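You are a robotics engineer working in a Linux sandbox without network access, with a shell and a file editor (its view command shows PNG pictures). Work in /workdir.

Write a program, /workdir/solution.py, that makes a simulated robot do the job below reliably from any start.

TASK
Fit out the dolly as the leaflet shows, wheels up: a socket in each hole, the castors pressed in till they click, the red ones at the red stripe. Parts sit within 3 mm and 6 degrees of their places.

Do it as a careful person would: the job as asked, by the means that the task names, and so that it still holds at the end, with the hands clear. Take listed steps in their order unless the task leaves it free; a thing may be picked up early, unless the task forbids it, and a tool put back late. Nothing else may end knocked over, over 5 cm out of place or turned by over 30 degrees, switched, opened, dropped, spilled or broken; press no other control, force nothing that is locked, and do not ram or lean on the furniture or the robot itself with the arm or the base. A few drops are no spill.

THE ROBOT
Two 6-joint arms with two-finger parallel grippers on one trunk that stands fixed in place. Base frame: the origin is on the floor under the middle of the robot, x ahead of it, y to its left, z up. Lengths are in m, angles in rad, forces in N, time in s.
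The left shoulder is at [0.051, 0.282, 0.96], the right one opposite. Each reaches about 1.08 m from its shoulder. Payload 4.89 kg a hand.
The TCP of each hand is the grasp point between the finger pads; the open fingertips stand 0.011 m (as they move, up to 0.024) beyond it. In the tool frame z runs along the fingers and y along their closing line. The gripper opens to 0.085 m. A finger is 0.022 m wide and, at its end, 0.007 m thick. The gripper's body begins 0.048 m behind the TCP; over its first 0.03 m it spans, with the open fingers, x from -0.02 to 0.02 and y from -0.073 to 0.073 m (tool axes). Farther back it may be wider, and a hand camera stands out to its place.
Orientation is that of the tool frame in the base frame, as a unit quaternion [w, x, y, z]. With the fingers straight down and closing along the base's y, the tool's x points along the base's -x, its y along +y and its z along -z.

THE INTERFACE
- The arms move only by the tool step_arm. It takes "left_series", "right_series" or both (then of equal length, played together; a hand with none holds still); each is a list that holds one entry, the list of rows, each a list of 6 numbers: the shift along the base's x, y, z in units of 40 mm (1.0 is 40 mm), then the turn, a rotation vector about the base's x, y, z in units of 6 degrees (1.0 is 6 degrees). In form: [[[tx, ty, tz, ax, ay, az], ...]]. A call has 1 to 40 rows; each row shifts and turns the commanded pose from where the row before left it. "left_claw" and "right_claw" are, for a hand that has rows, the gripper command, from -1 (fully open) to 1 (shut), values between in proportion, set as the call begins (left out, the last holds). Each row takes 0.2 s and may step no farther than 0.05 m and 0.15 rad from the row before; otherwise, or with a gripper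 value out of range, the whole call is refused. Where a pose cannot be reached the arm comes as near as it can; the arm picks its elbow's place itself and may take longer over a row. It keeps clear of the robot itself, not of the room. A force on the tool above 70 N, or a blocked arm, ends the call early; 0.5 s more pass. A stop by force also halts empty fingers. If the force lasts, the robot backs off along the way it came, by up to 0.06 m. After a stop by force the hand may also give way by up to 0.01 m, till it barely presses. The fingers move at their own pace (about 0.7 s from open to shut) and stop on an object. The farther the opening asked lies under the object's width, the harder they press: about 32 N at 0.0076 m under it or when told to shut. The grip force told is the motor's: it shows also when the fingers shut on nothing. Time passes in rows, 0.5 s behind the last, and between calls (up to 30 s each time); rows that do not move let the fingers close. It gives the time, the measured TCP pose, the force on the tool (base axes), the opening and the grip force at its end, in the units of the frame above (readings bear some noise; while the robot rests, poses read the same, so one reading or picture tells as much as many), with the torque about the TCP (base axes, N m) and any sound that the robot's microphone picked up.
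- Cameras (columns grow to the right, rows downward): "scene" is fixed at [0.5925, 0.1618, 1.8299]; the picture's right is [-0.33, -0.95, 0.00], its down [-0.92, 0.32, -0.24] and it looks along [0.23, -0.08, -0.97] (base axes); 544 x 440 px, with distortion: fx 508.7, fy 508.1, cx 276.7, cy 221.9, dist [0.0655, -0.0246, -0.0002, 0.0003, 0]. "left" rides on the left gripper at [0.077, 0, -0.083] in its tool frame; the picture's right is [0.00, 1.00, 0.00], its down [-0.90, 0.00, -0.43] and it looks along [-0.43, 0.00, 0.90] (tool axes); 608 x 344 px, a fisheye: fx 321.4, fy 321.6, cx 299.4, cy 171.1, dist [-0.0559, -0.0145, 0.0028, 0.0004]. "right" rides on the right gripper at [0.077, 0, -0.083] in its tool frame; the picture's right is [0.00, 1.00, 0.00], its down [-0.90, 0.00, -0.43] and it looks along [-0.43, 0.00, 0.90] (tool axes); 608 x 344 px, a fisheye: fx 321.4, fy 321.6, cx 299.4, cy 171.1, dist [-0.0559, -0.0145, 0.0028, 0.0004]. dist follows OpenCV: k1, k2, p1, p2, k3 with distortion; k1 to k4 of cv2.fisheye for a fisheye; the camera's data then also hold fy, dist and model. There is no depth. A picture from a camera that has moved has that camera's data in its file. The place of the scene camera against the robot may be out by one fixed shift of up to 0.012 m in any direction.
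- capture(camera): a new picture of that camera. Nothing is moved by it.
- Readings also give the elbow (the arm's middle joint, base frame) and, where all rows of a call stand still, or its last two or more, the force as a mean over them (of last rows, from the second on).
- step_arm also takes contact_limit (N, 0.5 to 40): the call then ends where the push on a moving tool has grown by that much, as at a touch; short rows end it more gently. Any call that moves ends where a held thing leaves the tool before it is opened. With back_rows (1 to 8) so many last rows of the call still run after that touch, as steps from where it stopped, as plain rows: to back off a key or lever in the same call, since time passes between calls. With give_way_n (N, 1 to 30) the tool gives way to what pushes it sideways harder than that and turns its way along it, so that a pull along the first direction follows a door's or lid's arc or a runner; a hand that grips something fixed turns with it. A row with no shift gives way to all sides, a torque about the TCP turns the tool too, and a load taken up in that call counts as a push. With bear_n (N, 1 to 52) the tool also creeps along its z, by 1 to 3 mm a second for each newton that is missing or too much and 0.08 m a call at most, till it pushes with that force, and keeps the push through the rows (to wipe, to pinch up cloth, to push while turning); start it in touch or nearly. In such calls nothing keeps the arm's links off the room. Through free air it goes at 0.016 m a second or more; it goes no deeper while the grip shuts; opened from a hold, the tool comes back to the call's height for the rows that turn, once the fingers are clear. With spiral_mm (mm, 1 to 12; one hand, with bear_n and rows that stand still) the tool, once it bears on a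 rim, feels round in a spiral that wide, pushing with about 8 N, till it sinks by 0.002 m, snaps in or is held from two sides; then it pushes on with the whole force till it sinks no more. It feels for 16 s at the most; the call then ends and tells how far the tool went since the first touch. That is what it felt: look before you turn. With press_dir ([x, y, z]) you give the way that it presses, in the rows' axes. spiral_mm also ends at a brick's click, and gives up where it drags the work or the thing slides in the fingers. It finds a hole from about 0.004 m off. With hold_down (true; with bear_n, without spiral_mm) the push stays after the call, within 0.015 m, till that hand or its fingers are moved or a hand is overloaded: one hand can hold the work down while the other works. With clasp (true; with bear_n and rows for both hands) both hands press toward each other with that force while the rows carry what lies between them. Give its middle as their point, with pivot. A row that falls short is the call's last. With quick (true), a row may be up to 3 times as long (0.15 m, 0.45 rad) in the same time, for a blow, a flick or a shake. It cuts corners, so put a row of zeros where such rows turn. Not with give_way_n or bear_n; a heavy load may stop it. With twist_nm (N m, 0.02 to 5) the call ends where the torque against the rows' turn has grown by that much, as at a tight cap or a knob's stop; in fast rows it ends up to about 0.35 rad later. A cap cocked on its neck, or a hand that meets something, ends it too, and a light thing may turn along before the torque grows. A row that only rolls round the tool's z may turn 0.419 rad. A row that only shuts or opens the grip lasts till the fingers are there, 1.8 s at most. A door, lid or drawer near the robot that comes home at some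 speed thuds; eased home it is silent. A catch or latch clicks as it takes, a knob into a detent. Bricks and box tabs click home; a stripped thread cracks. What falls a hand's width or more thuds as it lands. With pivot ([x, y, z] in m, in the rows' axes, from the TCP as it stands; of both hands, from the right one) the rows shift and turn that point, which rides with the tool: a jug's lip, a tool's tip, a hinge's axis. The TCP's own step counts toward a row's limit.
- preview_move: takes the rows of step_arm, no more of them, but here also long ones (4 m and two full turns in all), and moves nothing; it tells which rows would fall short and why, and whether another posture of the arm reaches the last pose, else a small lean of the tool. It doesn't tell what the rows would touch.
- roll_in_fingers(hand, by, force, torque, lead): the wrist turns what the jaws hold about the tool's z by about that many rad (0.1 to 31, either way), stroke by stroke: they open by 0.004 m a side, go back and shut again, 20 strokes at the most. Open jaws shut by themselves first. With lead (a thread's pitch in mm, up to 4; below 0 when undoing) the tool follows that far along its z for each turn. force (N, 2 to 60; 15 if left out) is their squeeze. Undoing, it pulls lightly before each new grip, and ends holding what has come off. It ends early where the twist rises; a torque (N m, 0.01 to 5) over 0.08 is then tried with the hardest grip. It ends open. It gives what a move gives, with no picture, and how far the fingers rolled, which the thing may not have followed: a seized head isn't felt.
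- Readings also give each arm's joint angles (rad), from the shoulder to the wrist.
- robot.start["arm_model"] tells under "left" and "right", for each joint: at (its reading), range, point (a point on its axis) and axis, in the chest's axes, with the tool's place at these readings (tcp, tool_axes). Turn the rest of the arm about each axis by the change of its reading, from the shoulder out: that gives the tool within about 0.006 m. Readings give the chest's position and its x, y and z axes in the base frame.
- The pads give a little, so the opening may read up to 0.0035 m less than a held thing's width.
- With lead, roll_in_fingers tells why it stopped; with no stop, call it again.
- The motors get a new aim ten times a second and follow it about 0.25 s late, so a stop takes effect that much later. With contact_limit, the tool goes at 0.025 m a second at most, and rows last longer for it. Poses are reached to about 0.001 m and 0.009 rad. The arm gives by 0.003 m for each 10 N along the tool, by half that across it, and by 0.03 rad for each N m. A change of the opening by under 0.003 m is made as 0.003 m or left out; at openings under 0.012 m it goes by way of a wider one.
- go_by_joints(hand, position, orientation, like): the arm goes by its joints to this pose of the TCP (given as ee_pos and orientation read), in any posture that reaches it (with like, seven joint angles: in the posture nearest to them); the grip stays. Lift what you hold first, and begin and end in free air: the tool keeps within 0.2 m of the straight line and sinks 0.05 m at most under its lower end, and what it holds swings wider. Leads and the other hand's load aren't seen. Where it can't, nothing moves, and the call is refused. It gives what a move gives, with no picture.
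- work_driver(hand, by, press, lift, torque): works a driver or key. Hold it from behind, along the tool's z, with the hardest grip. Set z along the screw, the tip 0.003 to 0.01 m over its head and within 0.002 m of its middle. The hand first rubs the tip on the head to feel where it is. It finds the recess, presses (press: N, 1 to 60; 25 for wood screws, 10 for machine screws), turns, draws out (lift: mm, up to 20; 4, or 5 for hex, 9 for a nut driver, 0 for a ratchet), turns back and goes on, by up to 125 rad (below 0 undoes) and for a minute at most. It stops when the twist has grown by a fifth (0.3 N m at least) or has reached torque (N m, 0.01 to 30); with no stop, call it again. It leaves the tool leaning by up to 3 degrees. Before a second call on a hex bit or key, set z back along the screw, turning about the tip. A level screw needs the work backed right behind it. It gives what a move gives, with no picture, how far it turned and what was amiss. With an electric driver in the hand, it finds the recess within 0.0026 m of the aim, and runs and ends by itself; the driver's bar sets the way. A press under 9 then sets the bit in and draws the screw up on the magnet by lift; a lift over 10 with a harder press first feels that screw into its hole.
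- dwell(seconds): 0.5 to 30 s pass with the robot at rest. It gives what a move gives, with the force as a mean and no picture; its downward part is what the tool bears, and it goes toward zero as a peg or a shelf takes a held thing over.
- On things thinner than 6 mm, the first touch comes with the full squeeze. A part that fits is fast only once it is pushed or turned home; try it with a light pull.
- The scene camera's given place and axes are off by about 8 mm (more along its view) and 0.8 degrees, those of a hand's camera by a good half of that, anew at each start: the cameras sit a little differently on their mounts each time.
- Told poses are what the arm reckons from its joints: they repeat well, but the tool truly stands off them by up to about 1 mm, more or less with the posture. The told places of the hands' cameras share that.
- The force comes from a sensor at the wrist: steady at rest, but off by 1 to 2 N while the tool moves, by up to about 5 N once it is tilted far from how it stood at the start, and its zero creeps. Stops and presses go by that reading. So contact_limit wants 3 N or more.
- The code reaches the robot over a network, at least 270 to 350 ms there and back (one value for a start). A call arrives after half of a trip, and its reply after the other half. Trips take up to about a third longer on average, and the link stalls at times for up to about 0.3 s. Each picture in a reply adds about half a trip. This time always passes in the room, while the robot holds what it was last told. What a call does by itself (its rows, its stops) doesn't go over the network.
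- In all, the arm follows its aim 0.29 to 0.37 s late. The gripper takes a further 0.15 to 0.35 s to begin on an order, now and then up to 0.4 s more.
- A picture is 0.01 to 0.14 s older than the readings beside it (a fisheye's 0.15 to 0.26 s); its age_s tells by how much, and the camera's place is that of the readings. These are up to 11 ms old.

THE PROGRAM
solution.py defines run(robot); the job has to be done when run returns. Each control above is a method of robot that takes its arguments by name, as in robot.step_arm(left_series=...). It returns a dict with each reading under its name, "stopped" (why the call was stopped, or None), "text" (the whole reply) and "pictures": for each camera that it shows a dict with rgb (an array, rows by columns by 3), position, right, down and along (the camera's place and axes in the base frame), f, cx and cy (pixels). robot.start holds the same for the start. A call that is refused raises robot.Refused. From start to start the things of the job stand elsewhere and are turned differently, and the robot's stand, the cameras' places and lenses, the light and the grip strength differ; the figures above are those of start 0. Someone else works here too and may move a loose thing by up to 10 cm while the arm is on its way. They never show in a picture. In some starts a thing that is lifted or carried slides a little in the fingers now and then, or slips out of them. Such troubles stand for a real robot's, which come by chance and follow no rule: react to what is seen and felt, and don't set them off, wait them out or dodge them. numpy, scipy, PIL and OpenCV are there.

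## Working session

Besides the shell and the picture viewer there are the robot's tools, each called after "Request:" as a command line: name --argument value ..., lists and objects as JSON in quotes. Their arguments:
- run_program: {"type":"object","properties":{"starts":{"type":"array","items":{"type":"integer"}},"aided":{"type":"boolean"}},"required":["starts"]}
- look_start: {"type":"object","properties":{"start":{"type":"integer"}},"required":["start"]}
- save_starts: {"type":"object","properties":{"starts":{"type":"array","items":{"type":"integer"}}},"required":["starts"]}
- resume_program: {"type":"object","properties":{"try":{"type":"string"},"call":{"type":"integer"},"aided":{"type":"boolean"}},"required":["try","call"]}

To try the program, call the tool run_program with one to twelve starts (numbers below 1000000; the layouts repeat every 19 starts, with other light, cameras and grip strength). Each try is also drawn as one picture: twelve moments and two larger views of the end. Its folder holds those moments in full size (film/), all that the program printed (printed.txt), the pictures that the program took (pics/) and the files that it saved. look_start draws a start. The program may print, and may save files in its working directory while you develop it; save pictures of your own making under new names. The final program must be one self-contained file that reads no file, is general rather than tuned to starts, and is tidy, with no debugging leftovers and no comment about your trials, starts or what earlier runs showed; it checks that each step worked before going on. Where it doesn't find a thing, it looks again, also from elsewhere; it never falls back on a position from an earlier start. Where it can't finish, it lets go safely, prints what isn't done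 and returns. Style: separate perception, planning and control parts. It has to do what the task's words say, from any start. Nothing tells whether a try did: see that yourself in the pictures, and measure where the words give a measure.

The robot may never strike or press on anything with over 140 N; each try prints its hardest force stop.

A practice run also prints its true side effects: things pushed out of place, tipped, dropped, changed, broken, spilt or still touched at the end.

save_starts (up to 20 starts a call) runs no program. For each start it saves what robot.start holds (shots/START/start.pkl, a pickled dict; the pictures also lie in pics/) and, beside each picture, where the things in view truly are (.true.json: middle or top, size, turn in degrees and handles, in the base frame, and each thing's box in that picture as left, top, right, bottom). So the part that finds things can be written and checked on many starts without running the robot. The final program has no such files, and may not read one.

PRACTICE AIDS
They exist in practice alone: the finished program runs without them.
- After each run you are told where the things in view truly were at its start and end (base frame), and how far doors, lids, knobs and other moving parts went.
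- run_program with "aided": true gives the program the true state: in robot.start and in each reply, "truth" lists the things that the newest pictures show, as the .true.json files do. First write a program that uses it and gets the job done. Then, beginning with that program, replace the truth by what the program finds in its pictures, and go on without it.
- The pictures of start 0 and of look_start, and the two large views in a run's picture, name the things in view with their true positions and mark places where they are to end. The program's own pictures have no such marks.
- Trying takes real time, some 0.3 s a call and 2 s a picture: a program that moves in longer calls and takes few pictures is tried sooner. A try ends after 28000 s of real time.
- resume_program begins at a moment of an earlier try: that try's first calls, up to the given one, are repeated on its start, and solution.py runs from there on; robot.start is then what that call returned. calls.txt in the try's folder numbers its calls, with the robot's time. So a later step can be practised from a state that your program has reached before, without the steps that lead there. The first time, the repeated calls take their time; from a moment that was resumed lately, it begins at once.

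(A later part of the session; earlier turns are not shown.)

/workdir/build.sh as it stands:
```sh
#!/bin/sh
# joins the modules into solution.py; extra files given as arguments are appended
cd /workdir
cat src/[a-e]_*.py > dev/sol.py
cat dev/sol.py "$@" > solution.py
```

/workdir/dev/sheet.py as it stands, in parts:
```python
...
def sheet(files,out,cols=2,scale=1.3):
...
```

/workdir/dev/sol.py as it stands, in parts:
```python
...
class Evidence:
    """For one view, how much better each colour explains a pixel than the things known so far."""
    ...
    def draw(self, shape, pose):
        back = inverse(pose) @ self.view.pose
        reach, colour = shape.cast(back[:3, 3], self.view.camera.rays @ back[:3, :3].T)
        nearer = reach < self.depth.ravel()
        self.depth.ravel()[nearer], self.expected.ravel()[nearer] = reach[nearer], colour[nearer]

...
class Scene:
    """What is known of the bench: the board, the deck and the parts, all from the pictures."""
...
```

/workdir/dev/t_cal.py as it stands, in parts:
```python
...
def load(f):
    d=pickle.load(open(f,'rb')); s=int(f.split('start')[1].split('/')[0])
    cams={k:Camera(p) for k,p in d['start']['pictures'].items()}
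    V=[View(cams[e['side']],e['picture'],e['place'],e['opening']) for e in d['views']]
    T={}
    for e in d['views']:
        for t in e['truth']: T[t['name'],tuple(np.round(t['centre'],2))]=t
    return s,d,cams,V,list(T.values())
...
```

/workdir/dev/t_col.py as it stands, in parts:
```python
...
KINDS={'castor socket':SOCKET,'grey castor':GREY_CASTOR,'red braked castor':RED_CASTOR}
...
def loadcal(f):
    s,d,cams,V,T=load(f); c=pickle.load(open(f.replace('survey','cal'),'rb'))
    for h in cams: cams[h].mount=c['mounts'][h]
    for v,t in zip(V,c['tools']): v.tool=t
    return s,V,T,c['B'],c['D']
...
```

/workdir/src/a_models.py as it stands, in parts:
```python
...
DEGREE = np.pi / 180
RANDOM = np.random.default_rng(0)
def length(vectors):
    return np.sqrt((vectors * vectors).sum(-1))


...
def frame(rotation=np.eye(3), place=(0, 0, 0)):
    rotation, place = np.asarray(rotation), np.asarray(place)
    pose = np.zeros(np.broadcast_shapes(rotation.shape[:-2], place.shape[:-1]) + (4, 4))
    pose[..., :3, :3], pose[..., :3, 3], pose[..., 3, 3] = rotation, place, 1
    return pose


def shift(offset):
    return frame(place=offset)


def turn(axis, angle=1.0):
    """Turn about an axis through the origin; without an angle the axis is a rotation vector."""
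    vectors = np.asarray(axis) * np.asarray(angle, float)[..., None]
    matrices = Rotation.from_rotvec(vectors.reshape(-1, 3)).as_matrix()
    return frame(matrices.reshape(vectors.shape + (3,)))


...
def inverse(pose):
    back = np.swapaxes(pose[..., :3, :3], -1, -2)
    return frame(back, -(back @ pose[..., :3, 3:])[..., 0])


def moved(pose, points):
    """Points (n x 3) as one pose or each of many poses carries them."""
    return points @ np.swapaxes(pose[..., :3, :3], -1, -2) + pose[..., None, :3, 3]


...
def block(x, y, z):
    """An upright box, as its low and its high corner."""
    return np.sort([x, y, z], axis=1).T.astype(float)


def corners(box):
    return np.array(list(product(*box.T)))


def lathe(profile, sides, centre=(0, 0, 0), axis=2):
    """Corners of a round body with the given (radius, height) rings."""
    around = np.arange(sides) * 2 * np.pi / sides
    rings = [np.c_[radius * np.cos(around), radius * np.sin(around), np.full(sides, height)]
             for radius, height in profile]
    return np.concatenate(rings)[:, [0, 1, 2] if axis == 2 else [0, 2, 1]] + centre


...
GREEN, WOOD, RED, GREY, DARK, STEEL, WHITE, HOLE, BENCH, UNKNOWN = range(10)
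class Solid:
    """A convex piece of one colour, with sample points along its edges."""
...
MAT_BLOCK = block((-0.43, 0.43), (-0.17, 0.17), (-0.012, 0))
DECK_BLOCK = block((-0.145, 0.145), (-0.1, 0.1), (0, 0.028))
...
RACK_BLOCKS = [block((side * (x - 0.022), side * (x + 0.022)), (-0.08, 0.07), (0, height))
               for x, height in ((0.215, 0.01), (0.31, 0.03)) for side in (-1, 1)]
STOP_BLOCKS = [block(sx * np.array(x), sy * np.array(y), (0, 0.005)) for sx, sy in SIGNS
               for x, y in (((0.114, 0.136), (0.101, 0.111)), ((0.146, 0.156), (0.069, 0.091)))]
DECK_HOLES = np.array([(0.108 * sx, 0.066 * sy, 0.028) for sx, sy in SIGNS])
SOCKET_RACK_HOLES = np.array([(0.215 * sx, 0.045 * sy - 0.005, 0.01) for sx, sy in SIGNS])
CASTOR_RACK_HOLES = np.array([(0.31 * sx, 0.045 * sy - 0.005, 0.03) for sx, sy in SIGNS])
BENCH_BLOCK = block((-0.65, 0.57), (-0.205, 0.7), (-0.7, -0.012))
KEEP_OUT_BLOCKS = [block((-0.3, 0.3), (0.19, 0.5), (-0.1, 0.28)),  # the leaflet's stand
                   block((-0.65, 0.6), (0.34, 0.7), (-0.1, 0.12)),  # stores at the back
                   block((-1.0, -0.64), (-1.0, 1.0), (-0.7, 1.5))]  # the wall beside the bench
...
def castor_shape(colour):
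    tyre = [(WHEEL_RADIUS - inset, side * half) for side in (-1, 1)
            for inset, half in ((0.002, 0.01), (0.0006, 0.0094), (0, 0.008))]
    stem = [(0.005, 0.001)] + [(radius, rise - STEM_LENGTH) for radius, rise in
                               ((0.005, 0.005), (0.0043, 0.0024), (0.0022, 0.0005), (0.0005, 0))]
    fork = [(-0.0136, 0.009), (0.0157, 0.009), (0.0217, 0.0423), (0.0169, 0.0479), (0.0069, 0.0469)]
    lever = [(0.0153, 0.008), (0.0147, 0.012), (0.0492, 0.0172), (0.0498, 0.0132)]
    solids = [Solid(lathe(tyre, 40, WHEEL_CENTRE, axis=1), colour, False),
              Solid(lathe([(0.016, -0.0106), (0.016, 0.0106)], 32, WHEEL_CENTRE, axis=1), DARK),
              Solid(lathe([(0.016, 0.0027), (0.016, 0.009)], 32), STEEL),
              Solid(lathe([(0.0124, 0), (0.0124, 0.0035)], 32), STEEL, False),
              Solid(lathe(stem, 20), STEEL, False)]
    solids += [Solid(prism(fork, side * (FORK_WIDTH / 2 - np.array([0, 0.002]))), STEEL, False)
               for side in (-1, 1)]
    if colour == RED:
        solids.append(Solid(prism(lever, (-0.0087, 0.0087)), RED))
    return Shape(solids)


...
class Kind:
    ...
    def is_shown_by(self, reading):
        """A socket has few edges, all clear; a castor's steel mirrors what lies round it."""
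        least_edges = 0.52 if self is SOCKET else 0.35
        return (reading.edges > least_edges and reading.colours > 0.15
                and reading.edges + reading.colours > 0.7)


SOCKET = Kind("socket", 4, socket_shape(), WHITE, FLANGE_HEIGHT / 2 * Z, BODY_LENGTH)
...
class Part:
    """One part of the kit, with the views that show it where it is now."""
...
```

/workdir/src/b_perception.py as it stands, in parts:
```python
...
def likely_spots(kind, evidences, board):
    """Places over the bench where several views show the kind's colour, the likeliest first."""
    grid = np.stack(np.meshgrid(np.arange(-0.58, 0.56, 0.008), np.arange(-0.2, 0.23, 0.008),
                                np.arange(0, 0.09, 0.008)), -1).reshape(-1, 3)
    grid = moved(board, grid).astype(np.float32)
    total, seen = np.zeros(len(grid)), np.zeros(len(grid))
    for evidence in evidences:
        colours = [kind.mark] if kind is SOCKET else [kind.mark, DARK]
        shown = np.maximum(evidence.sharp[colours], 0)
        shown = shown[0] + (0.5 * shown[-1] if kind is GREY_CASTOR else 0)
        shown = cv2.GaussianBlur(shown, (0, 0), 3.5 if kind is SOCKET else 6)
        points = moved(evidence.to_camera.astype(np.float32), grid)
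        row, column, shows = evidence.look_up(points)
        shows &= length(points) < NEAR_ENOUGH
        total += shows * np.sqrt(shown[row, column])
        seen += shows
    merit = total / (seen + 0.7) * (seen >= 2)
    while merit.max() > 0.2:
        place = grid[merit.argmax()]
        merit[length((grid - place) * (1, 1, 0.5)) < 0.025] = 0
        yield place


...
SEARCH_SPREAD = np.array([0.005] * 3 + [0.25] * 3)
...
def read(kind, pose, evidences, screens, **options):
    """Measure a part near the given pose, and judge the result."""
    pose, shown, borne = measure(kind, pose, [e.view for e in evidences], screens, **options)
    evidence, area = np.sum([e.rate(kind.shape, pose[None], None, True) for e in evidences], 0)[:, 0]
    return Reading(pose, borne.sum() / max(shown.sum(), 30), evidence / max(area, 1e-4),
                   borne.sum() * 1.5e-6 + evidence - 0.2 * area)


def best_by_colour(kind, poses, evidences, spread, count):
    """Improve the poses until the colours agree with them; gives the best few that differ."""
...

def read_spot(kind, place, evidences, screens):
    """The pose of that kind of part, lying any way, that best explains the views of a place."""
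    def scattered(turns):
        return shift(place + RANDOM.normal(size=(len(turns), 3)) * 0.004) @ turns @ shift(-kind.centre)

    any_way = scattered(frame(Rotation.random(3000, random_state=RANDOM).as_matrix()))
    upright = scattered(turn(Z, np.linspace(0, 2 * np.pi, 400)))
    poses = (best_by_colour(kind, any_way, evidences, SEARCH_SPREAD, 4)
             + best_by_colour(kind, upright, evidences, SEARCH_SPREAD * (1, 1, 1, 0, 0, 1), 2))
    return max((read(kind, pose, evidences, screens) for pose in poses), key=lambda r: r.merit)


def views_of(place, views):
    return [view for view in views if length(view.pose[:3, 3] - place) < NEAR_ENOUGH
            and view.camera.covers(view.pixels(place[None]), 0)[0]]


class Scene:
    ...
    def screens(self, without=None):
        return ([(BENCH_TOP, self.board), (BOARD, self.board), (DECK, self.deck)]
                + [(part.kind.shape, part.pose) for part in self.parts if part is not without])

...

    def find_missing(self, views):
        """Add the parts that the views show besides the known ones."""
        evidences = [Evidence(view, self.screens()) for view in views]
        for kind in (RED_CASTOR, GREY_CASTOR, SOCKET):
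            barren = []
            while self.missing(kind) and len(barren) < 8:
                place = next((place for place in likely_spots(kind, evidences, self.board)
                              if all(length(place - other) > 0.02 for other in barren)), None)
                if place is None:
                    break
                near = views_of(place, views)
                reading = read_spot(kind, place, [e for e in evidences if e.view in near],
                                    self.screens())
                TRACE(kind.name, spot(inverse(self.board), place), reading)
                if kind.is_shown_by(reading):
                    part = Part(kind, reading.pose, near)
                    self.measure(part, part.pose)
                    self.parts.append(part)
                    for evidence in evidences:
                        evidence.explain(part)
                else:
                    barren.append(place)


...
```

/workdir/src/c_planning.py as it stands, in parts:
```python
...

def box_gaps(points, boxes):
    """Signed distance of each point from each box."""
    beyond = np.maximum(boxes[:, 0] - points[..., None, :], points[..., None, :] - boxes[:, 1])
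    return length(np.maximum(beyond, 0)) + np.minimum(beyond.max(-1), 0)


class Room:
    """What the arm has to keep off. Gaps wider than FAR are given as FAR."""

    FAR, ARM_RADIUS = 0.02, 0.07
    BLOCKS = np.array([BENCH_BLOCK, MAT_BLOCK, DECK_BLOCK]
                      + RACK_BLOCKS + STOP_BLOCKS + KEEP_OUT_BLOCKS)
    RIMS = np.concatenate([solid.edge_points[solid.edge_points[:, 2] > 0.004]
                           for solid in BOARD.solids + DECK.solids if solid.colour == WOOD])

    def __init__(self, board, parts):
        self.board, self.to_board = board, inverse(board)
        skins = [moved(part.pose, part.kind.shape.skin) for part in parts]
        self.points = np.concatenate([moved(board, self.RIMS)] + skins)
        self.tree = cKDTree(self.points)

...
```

View /workdir/v/a.png

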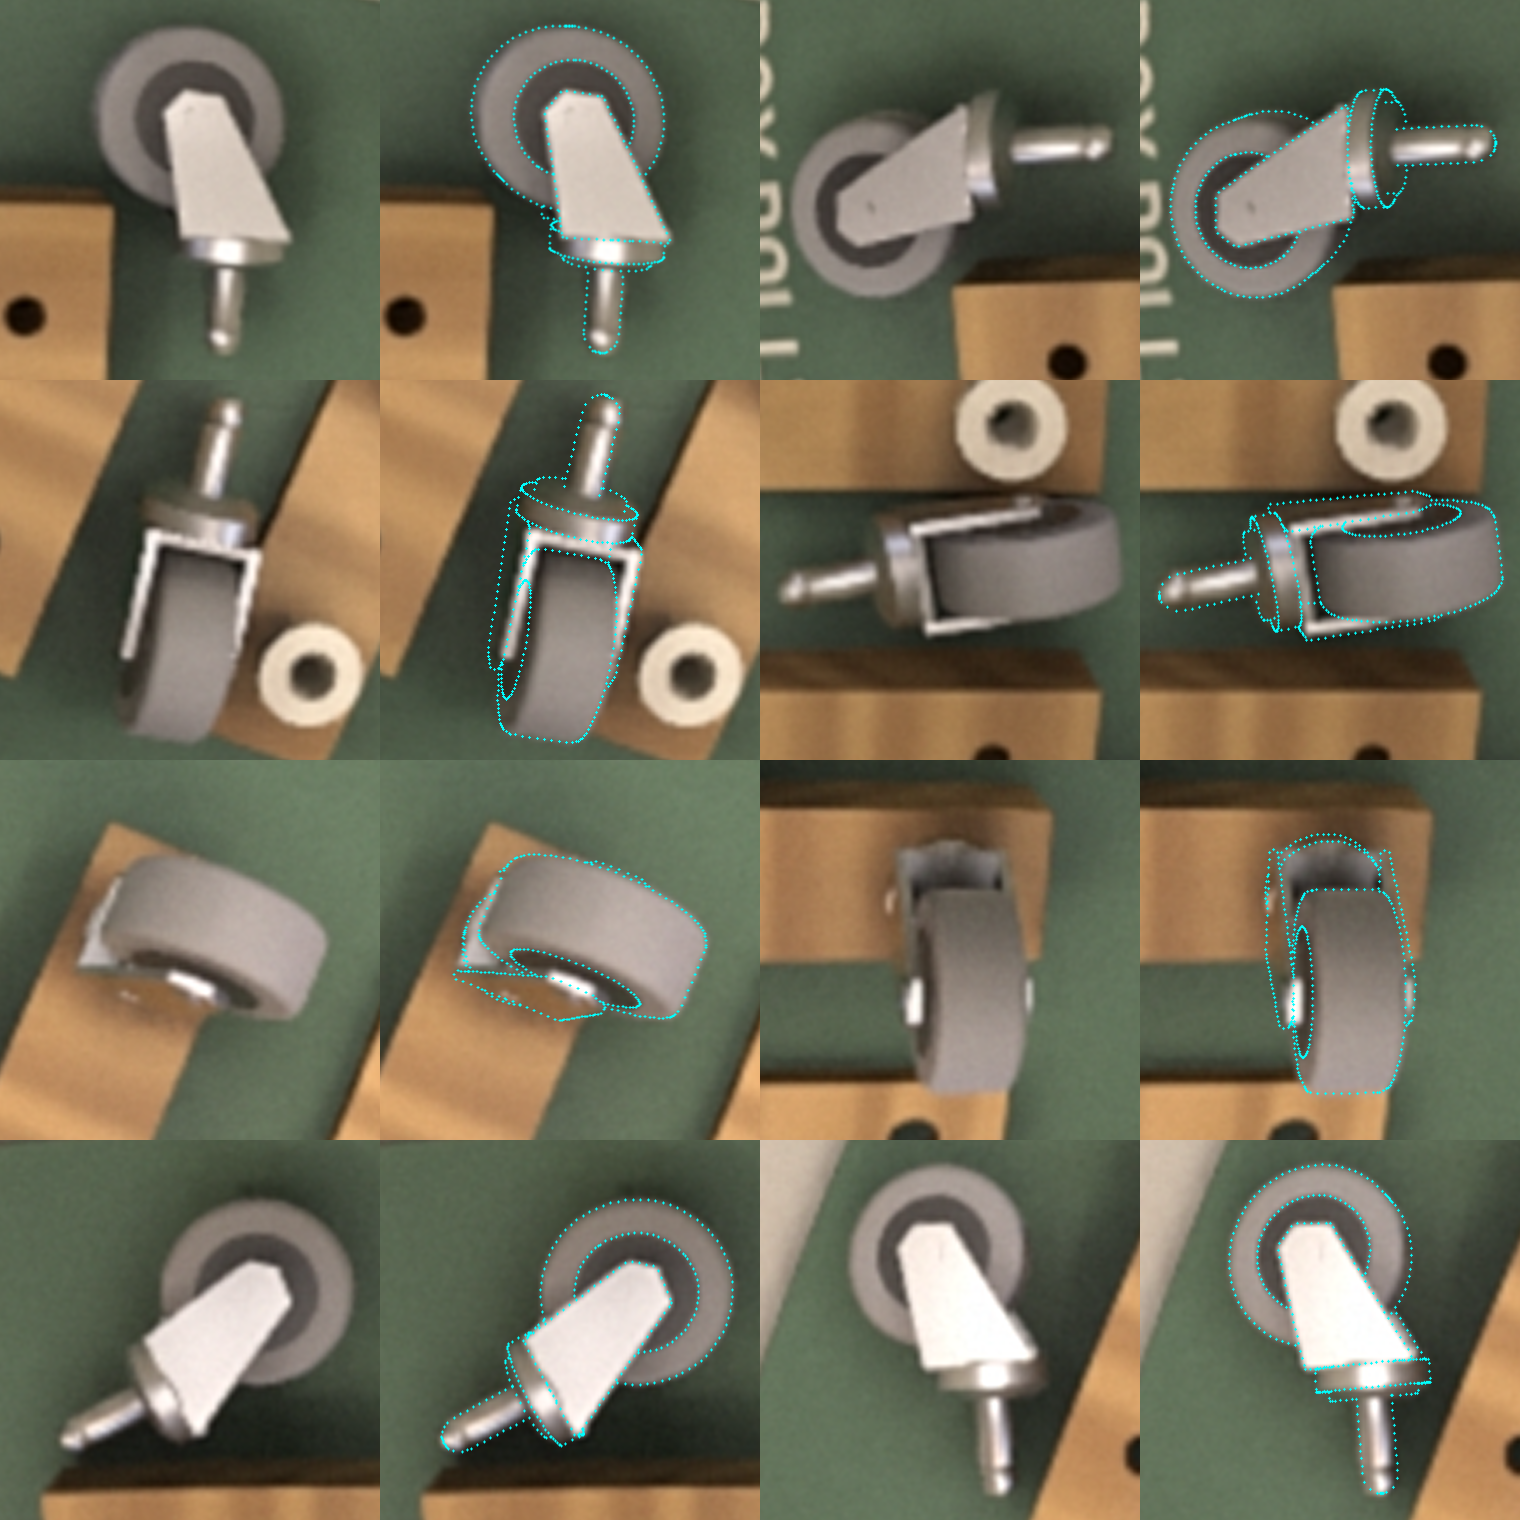

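```bash
cd /workdir && python - <<'EOF'
p='src/a_models.py'; s=open(p).read()
s=s.replace('''              Solid(lathe(stem, 20), STEEL, False)]
''','''              Solid(lathe(stem, 20), STEEL, False),
              Solid(corners(block((-0.0136, 0.0157), (-0.0158, 0.0158), (0.009, 0.012))), STEEL, False)]
''').replace("np.array([0, 0.002]))), STEEL, False)","np.array([0, 0.003]))), STEEL, False)")
s=s.replace('''def lathe(''','''def box_gaps(points, boxes):
    """Signed distance of each point from each box."""
    beyond = np.maximum(boxes[:, 0] - points[..., None, :], points[..., None, :] - boxes[:, 1])
    return length(np.maximum(beyond, 0)) + np.minimum(beyond.max(-1), 0)


def lathe(''')
s=s.replace('''BENCH_BLOCK = block((-0.65, 0.57), (-0.205, 0.7), (-0.7, -0.012))
''','''HOLES = np.r_[DECK_HOLES, SOCKET_RACK_HOLES, CASTOR_RACK_HOLES]
BENCH_BLOCK = block((-0.65, 0.57), (-0.205, 0.7), (-0.7, -0.012))
FIXED_BLOCKS = np.array([BENCH_BLOCK, MAT_BLOCK, DECK_BLOCK] + RACK_BLOCKS + STOP_BLOCKS)
''')
open(p,'w').write(s)
p='src/c_planning.py'; s=open(p).read()
a=s.index('def box_gaps'); b=s.index('class Room:')
s=s[:a]+s[b:]
s=s.replace('''    BLOCKS = np.array([BENCH_BLOCK, MAT_BLOCK, DECK_BLOCK]
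                      + RACK_BLOCKS + STOP_BLOCKS + KEEP_OUT_BLOCKS)
''','''    BLOCKS = np.r_[FIXED_BLOCKS, KEEP_OUT_BLOCKS]
''')
open(p,'w').write(s)
p='src/b_perception.py'; s=open(p).read()
a=s.index('def read_spot('); b=s.index('def views_of(')
s=s[:a]+s[b:]
s=s.replace('''    def find_missing(self, views):''','''    def could_rest(self, kind, pose):
        """Whether a part at that pose neither lies inside the fixed things nor floats."""
        points = moved(inverse(self.board) @ pose, kind.shape.skin)
        gaps = box_gaps(points, FIXED_BLOCKS).min(1)
        gaps[length(points[:, None, :2] - HOLES[:, :2]).min(1) < 0.01] = 0
        return -0.003 < gaps.min() < 0.012

    def read_spot(self, kind, place, evidences):
        """The pose of that kind of part, lying any way, that best explains the views of a place."""
        def scattered(turns):
            places = place + RANDOM.normal(size=(len(turns), 3)) * 0.004
            return shift(places) @ turns @ shift(-kind.centre)

        def best_of(poses, known=()):
            readings = [*known, *(read(kind, pose, evidences, self.screens()) for pose in poses)]
            return max(readings, key=lambda reading: (self.could_rest(kind, reading.pose), reading.merit))

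        any_way = scattered(frame(Rotation.random(3000, random_state=RANDOM).as_matrix()))
        upright = scattered(turn(Z, np.linspace(0, 2 * np.pi, 400)))
        best = best_of(best_by_colour(kind, any_way, evidences, SEARCH_SPREAD, 4) + best_by_colour(
            kind, upright, evidences, SEARCH_SPREAD * (1, 1, 1, 0, 0, 1), 2))
        if kind is not SOCKET and 0.3 < best.edges < 0.62:
            poses = [best.pose @ shift(kind.centre) @ turn(Z, flip) @ turn(Y, angle * DEGREE)
                     @ shift(-kind.centre) for flip in (0, np.pi) for angle in range(0, 360, 8)]
            best = best_of([pose for pose in poses if self.could_rest(kind, pose)], [best])
        return best

    def find_missing(self, views):''')
s=s.replace('''                reading = read_spot(kind, place, [e for e in evidences if e.view in near],
                                    self.screens())
''','''                reading = self.read_spot(kind, place, [e for e in evidences if e.view in near])
''').replace("if kind.is_shown_by(reading):","if kind.is_shown_by(reading) and self.could_rest(kind, reading.pose):")
open(p,'w').write(s)
EOF
./build.sh && cd dev && python t_find.py
```

```text
57 14.2s r0.67/0.58 r0.65/0.52 g0.63/0.80 g0.51/0.66 s0.71/0.86 s0.72/0.82 s0.71/0.81 s0.77/0.81
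     r 0.8 -0 -1 | r 0.2 0 0 | g 1.1 -0 -0 | g 1.1 -0 0 | s 1.0 0 0 | s 0.8 0 0 | s 0.7 0 0 | s 1.1 0 0
58 8.4s r0.64/0.52 r0.63/0.58 g0.72/0.85 g0.72/0.76 s0.65/0.85 s0.70/0.86 s0.77/0.87 s0.79/0.76
     r 0.6 0 -1 | r 0.9 -0 0 | g 1.0 -0 0 | g 0.8 1 0 | s 0.8 0 0 | s 0.8 0 0 | s 0.9 0 0 | s 1.2 0 0
59 13.0s r0.73/0.64 r0.71/0.54 g0.67/0.85 g0.59/0.65 s0.73/0.88 s0.76/0.87 s0.81/0.78 s0.84/0.75
     r 0.8 0 -1 | r 0.5 -0 -1 | g 0.7 0 -0 | g 0.9 -1 0 | s 0.9 0 0 | s 0.9 0 0 | s 0.9 0 0 | s 1.0 0 0
61 8.2s r0.77/0.63 r0.70/0.56 g0.66/0.80 g0.71/0.79 s0.78/0.82 s0.83/0.77 s0.77/0.77 s0.81/0.73
     r 0.5 -0 -0 | r 0.5 -1 -0 | g 1.0 0 1 | g 1.3 0 -0 | s 0.7 0 0 | s 0.9 0 0 | s 0.8 0 0 | s 1.0 0 0
63 8.4s r0.72/0.56 r0.72/0.52 g0.68/0.82 g0.73/0.85 s0.76/0.82 s0.68/0.79 s0.73/0.77 s0.76/0.78
     r 0.6 -0 0 | r 1.0 -0 0 | g 1.4 -0 -1 | g 1.0 1 1 | s 0.9 0 0 | s 0.9 0 0 | s 1.0 0 0 | s 0.8 0 0
65 16.1s r0.54/0.39 r0.68/0.61 g0.67/0.84 g0.52/0.68 s0.62/0.85 s0.76/0.88 s0.74/0.82 s0.80/0.78
     r 1.2 1 -1 | r 1.1 0 -1 | g 0.9 1 1 | g 0.4 -1 0 | s 1.1 0 0 | s 0.5 0 0 | s 0.8 0 0 | s 0.9 0 0
68 10.7s r0.57/0.30 r0.72/0.62 g0.70/0.86 g0.69/0.82 s0.67/0.84 s0.73/0.86 s0.68/0.84 s0.75/0.70
     r 0.3 -1 -1 | r 0.5 0 -1 | g 0.5 -0 0 | g 0.1 -0 -0 | s 0.5 0 0 | s 0.8 0 0 | s 0.6 0 0 | s 0.6 0 0
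69 12.6s r0.64/0.58 r0.67/0.57 g0.70/0.85 g0.54/0.65 s0.73/0.86 s0.80/0.91 s0.79/0.76 s0.80/0.88
     r 0.8 -1 -1 | r 1.4 -0 -1 | g 1.0 1 -1 | g 1.3 -1 0 | s 0.9 0 0 | s 0.5 0 0 | s 0.7 0 0 | s 1.5 0 0
71 11.3s r0.75/0.56 r0.65/0.57 g0.65/0.83 g0.55/0.72 s0.78/0.84 s0.76/0.84 s0.83/0.75 s0.79/0.72
     r 1.2 1 -1 | r 0.8 -0 -1 | g 0.9 0 0 | g 0.5 -0 -0 | s 0.4 0 0 | s 0.7 0 0 | s 0.8 0 0 | s 0.8 0 0
72 12.0s r0.67/0.51 r0.70/0.61 g0.58/0.63 g0.70/0.78 s0.75/0.87 s0.78/0.86 s0.85/0.83 s0.77/0.71
     r 1.1 0 0 | r 0.1 1 -0 | g 0.3 -0 0 | g 0.9 1 1 | s 0.7 0 -0 | s 0.3 0 0 | s 0.6 0 0 | s 0.6 0 0
73 18.4s r0.65/0.32 r0.75/0.56 g0.61/0.85 g0.47/0.71 s0.64/0.83 s0.63/0.83 s0.13/0.95[-0.58 -0.02  0.09] s0.08/0.95[-0.56 -0.04  0.09] s0.07/0.96[-0.57  0.01  0.09] s0.81/0.79 s0.00/0.98[-0.58  0.03  0.08] s0.12/0.77[-0.56 -0.2   0.03] s0.10/0.96[-0.58 -0.06  0.06] s0.54/0.65 s0.46/0.66
     r 0.8 1 -1 | r 1.0 -1 -0 | g 1.4 1 -1 | g 1.0 0 0 | s 1.4 0 0 | s 1.0 0 0 | s 1.0 0 0
```

```bash
cd /workdir/dev && cat > t_show.py <<'EOF'
from t_col import *
f=glob.glob('/workdir/runs/*start%s/survey.pkl'%sys.argv[1])[0]
s,V,T,B,D=loadcal(f); c=pickle.load(open(f.replace('survey','cal'),'rb'))
for v in V: v.camera.mat_hue=c['hues']['left' if v in V[:5] else 'right']
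S=Scene(B,D); K={k.name:k for k in KINDS.values()}; S.parts=[Part(K[n],p) for n,p in c['parts']]
ims=[]
for v in V[:5]:
    e=Evidence(v,S.screens()); ims+= [draw(v,[(p.kind.shape,p.pose) for p in S.parts],1,S.screens()), cv2.cvtColor(cv2.resize(((e.sharp[WHITE]+1)*127).astype(np.uint8),(608,344)),cv2.COLOR_GRAY2BGR)]
sheet(ims,'/workdir/v/a.png',2,0.8)
EOF
python t_show.py 73
```

```text
(no output)
```

View /workdir/v/a.png

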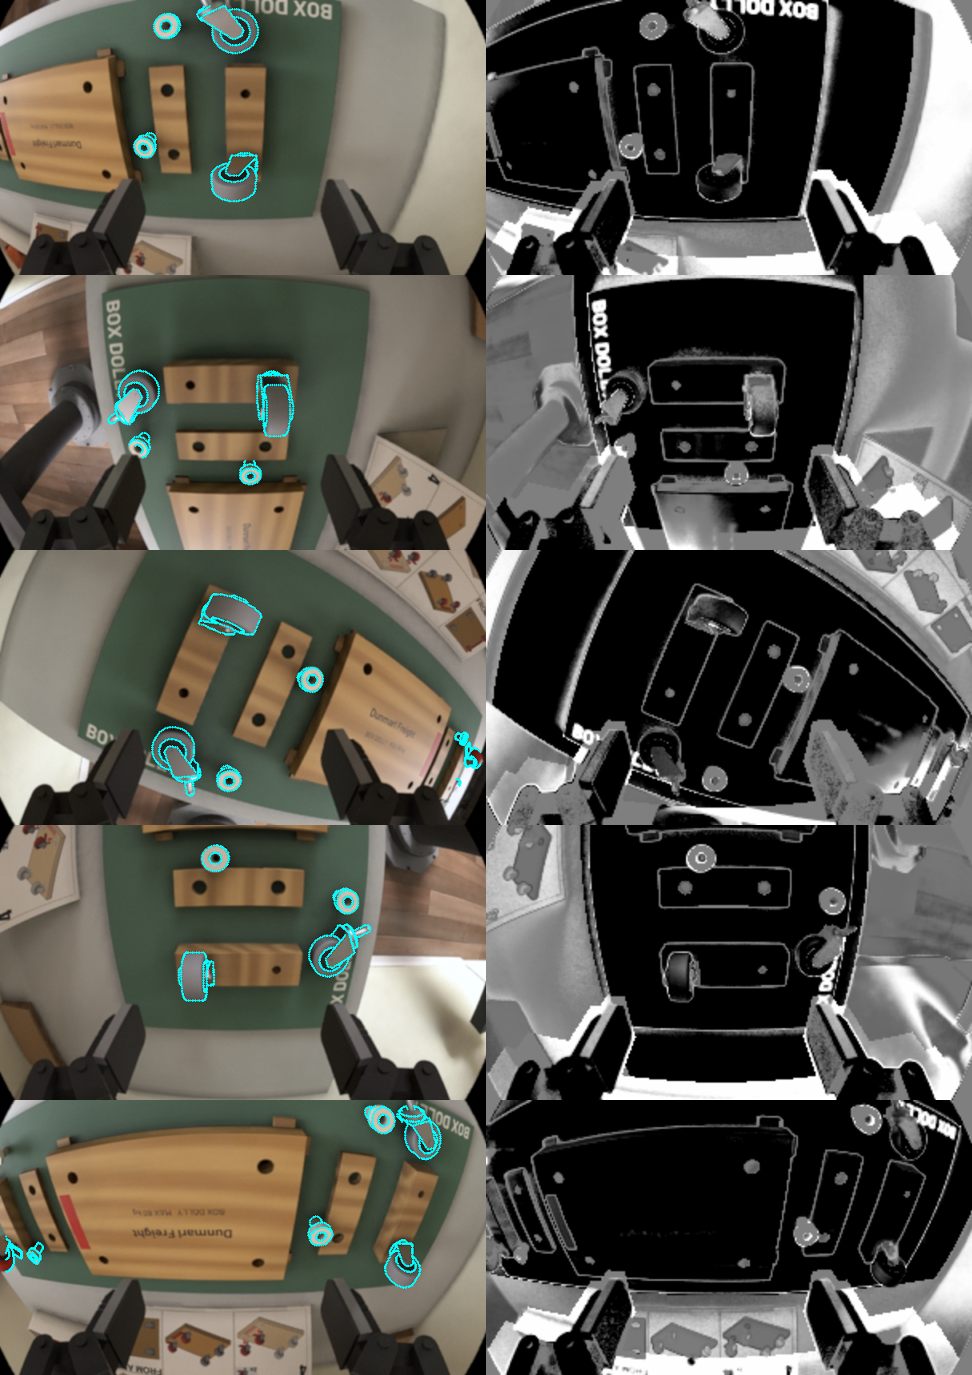

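```bash
cd /workdir && python - <<'EOF'
p='src/b_perception.py'; s=open(p).read()
s=s.replace('''        shown = cv2.GaussianBlur(shown, (0, 0), 3.5 if kind is SOCKET else 6)
''','''        middle, round_about = (cv2.GaussianBlur(shown, (0, 0), (3.5 if kind is SOCKET else 6) * size)
                               for size in (1, 3))
        shown = np.maximum(middle - round_about, 0)
''')
open(p,'w').write(s)
EOF
./build.sh && cd dev && python t_find.py 73 72 68 65 63 && sed -i 's/for v in V\[:5\]:/for v in V[5:]:/' t_show.py && python t_show.py 73
```

```text
63 9.1s r0.71/0.52 r0.72/0.56 g0.68/0.82 g0.73/0.85 s0.76/0.82 s0.68/0.78 s0.74/0.77 s0.76/0.78
     r 1.0 -0 0 | r 0.5 -0 0 | g 1.4 -0 -1 | g 1.0 1 1 | s 0.9 0 0 | s 0.9 0 0 | s 1.0 0 0 | s 0.8 0 0
65 17.5s r0.55/0.39 r0.67/0.61 g0.67/0.84 g0.49/0.70 s0.63/0.85 s0.76/0.88 s0.75/0.82 s0.79/0.80
     r 1.2 1 -1 | r 1.1 0 -0 | g 0.8 1 1 | g 0.4 -1 0 | s 1.1 0 0 | s 0.5 0 0 | s 0.8 0 0 | s 0.9 0 0
68 11.5s r0.57/0.30 r0.72/0.63 g0.70/0.86 g0.69/0.82 s0.67/0.84 s0.72/0.85 s0.69/0.85 s0.75/0.69
     r 0.3 -1 -1 | r 0.5 0 -1 | g 0.5 -0 1 | g 0.1 -0 -0 | s 0.6 0 0 | s 0.8 0 0 | s 0.6 0 0 | s 0.6 0 0
72 8.2s r0.67/0.51 r0.67/0.60 g0.62/0.62 g0.70/0.78 s0.75/0.87 s0.84/0.84 s0.77/0.71 s0.78/0.86
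     r 1.1 0 0 | r 0.2 1 -0 | g 0.3 -0 0 | g 0.9 1 1 | s 0.7 0 -0 | s 0.6 0 0 | s 0.6 0 0 | s 0.3 0 0
73 16.8s r0.65/0.32 r0.75/0.56 g0.46/0.72 g0.61/0.85 s0.64/0.82 s0.63/0.82 s0.80/0.79 s0.70/0.63
     r 0.8 1 -1 | r 1.0 -1 -0 | g 1.0 0 0 | g 1.4 1 -1 | s 1.4 0 0 | s 0.9 0 0 | s 1.0 0 0 | s 0.9 0 0
```

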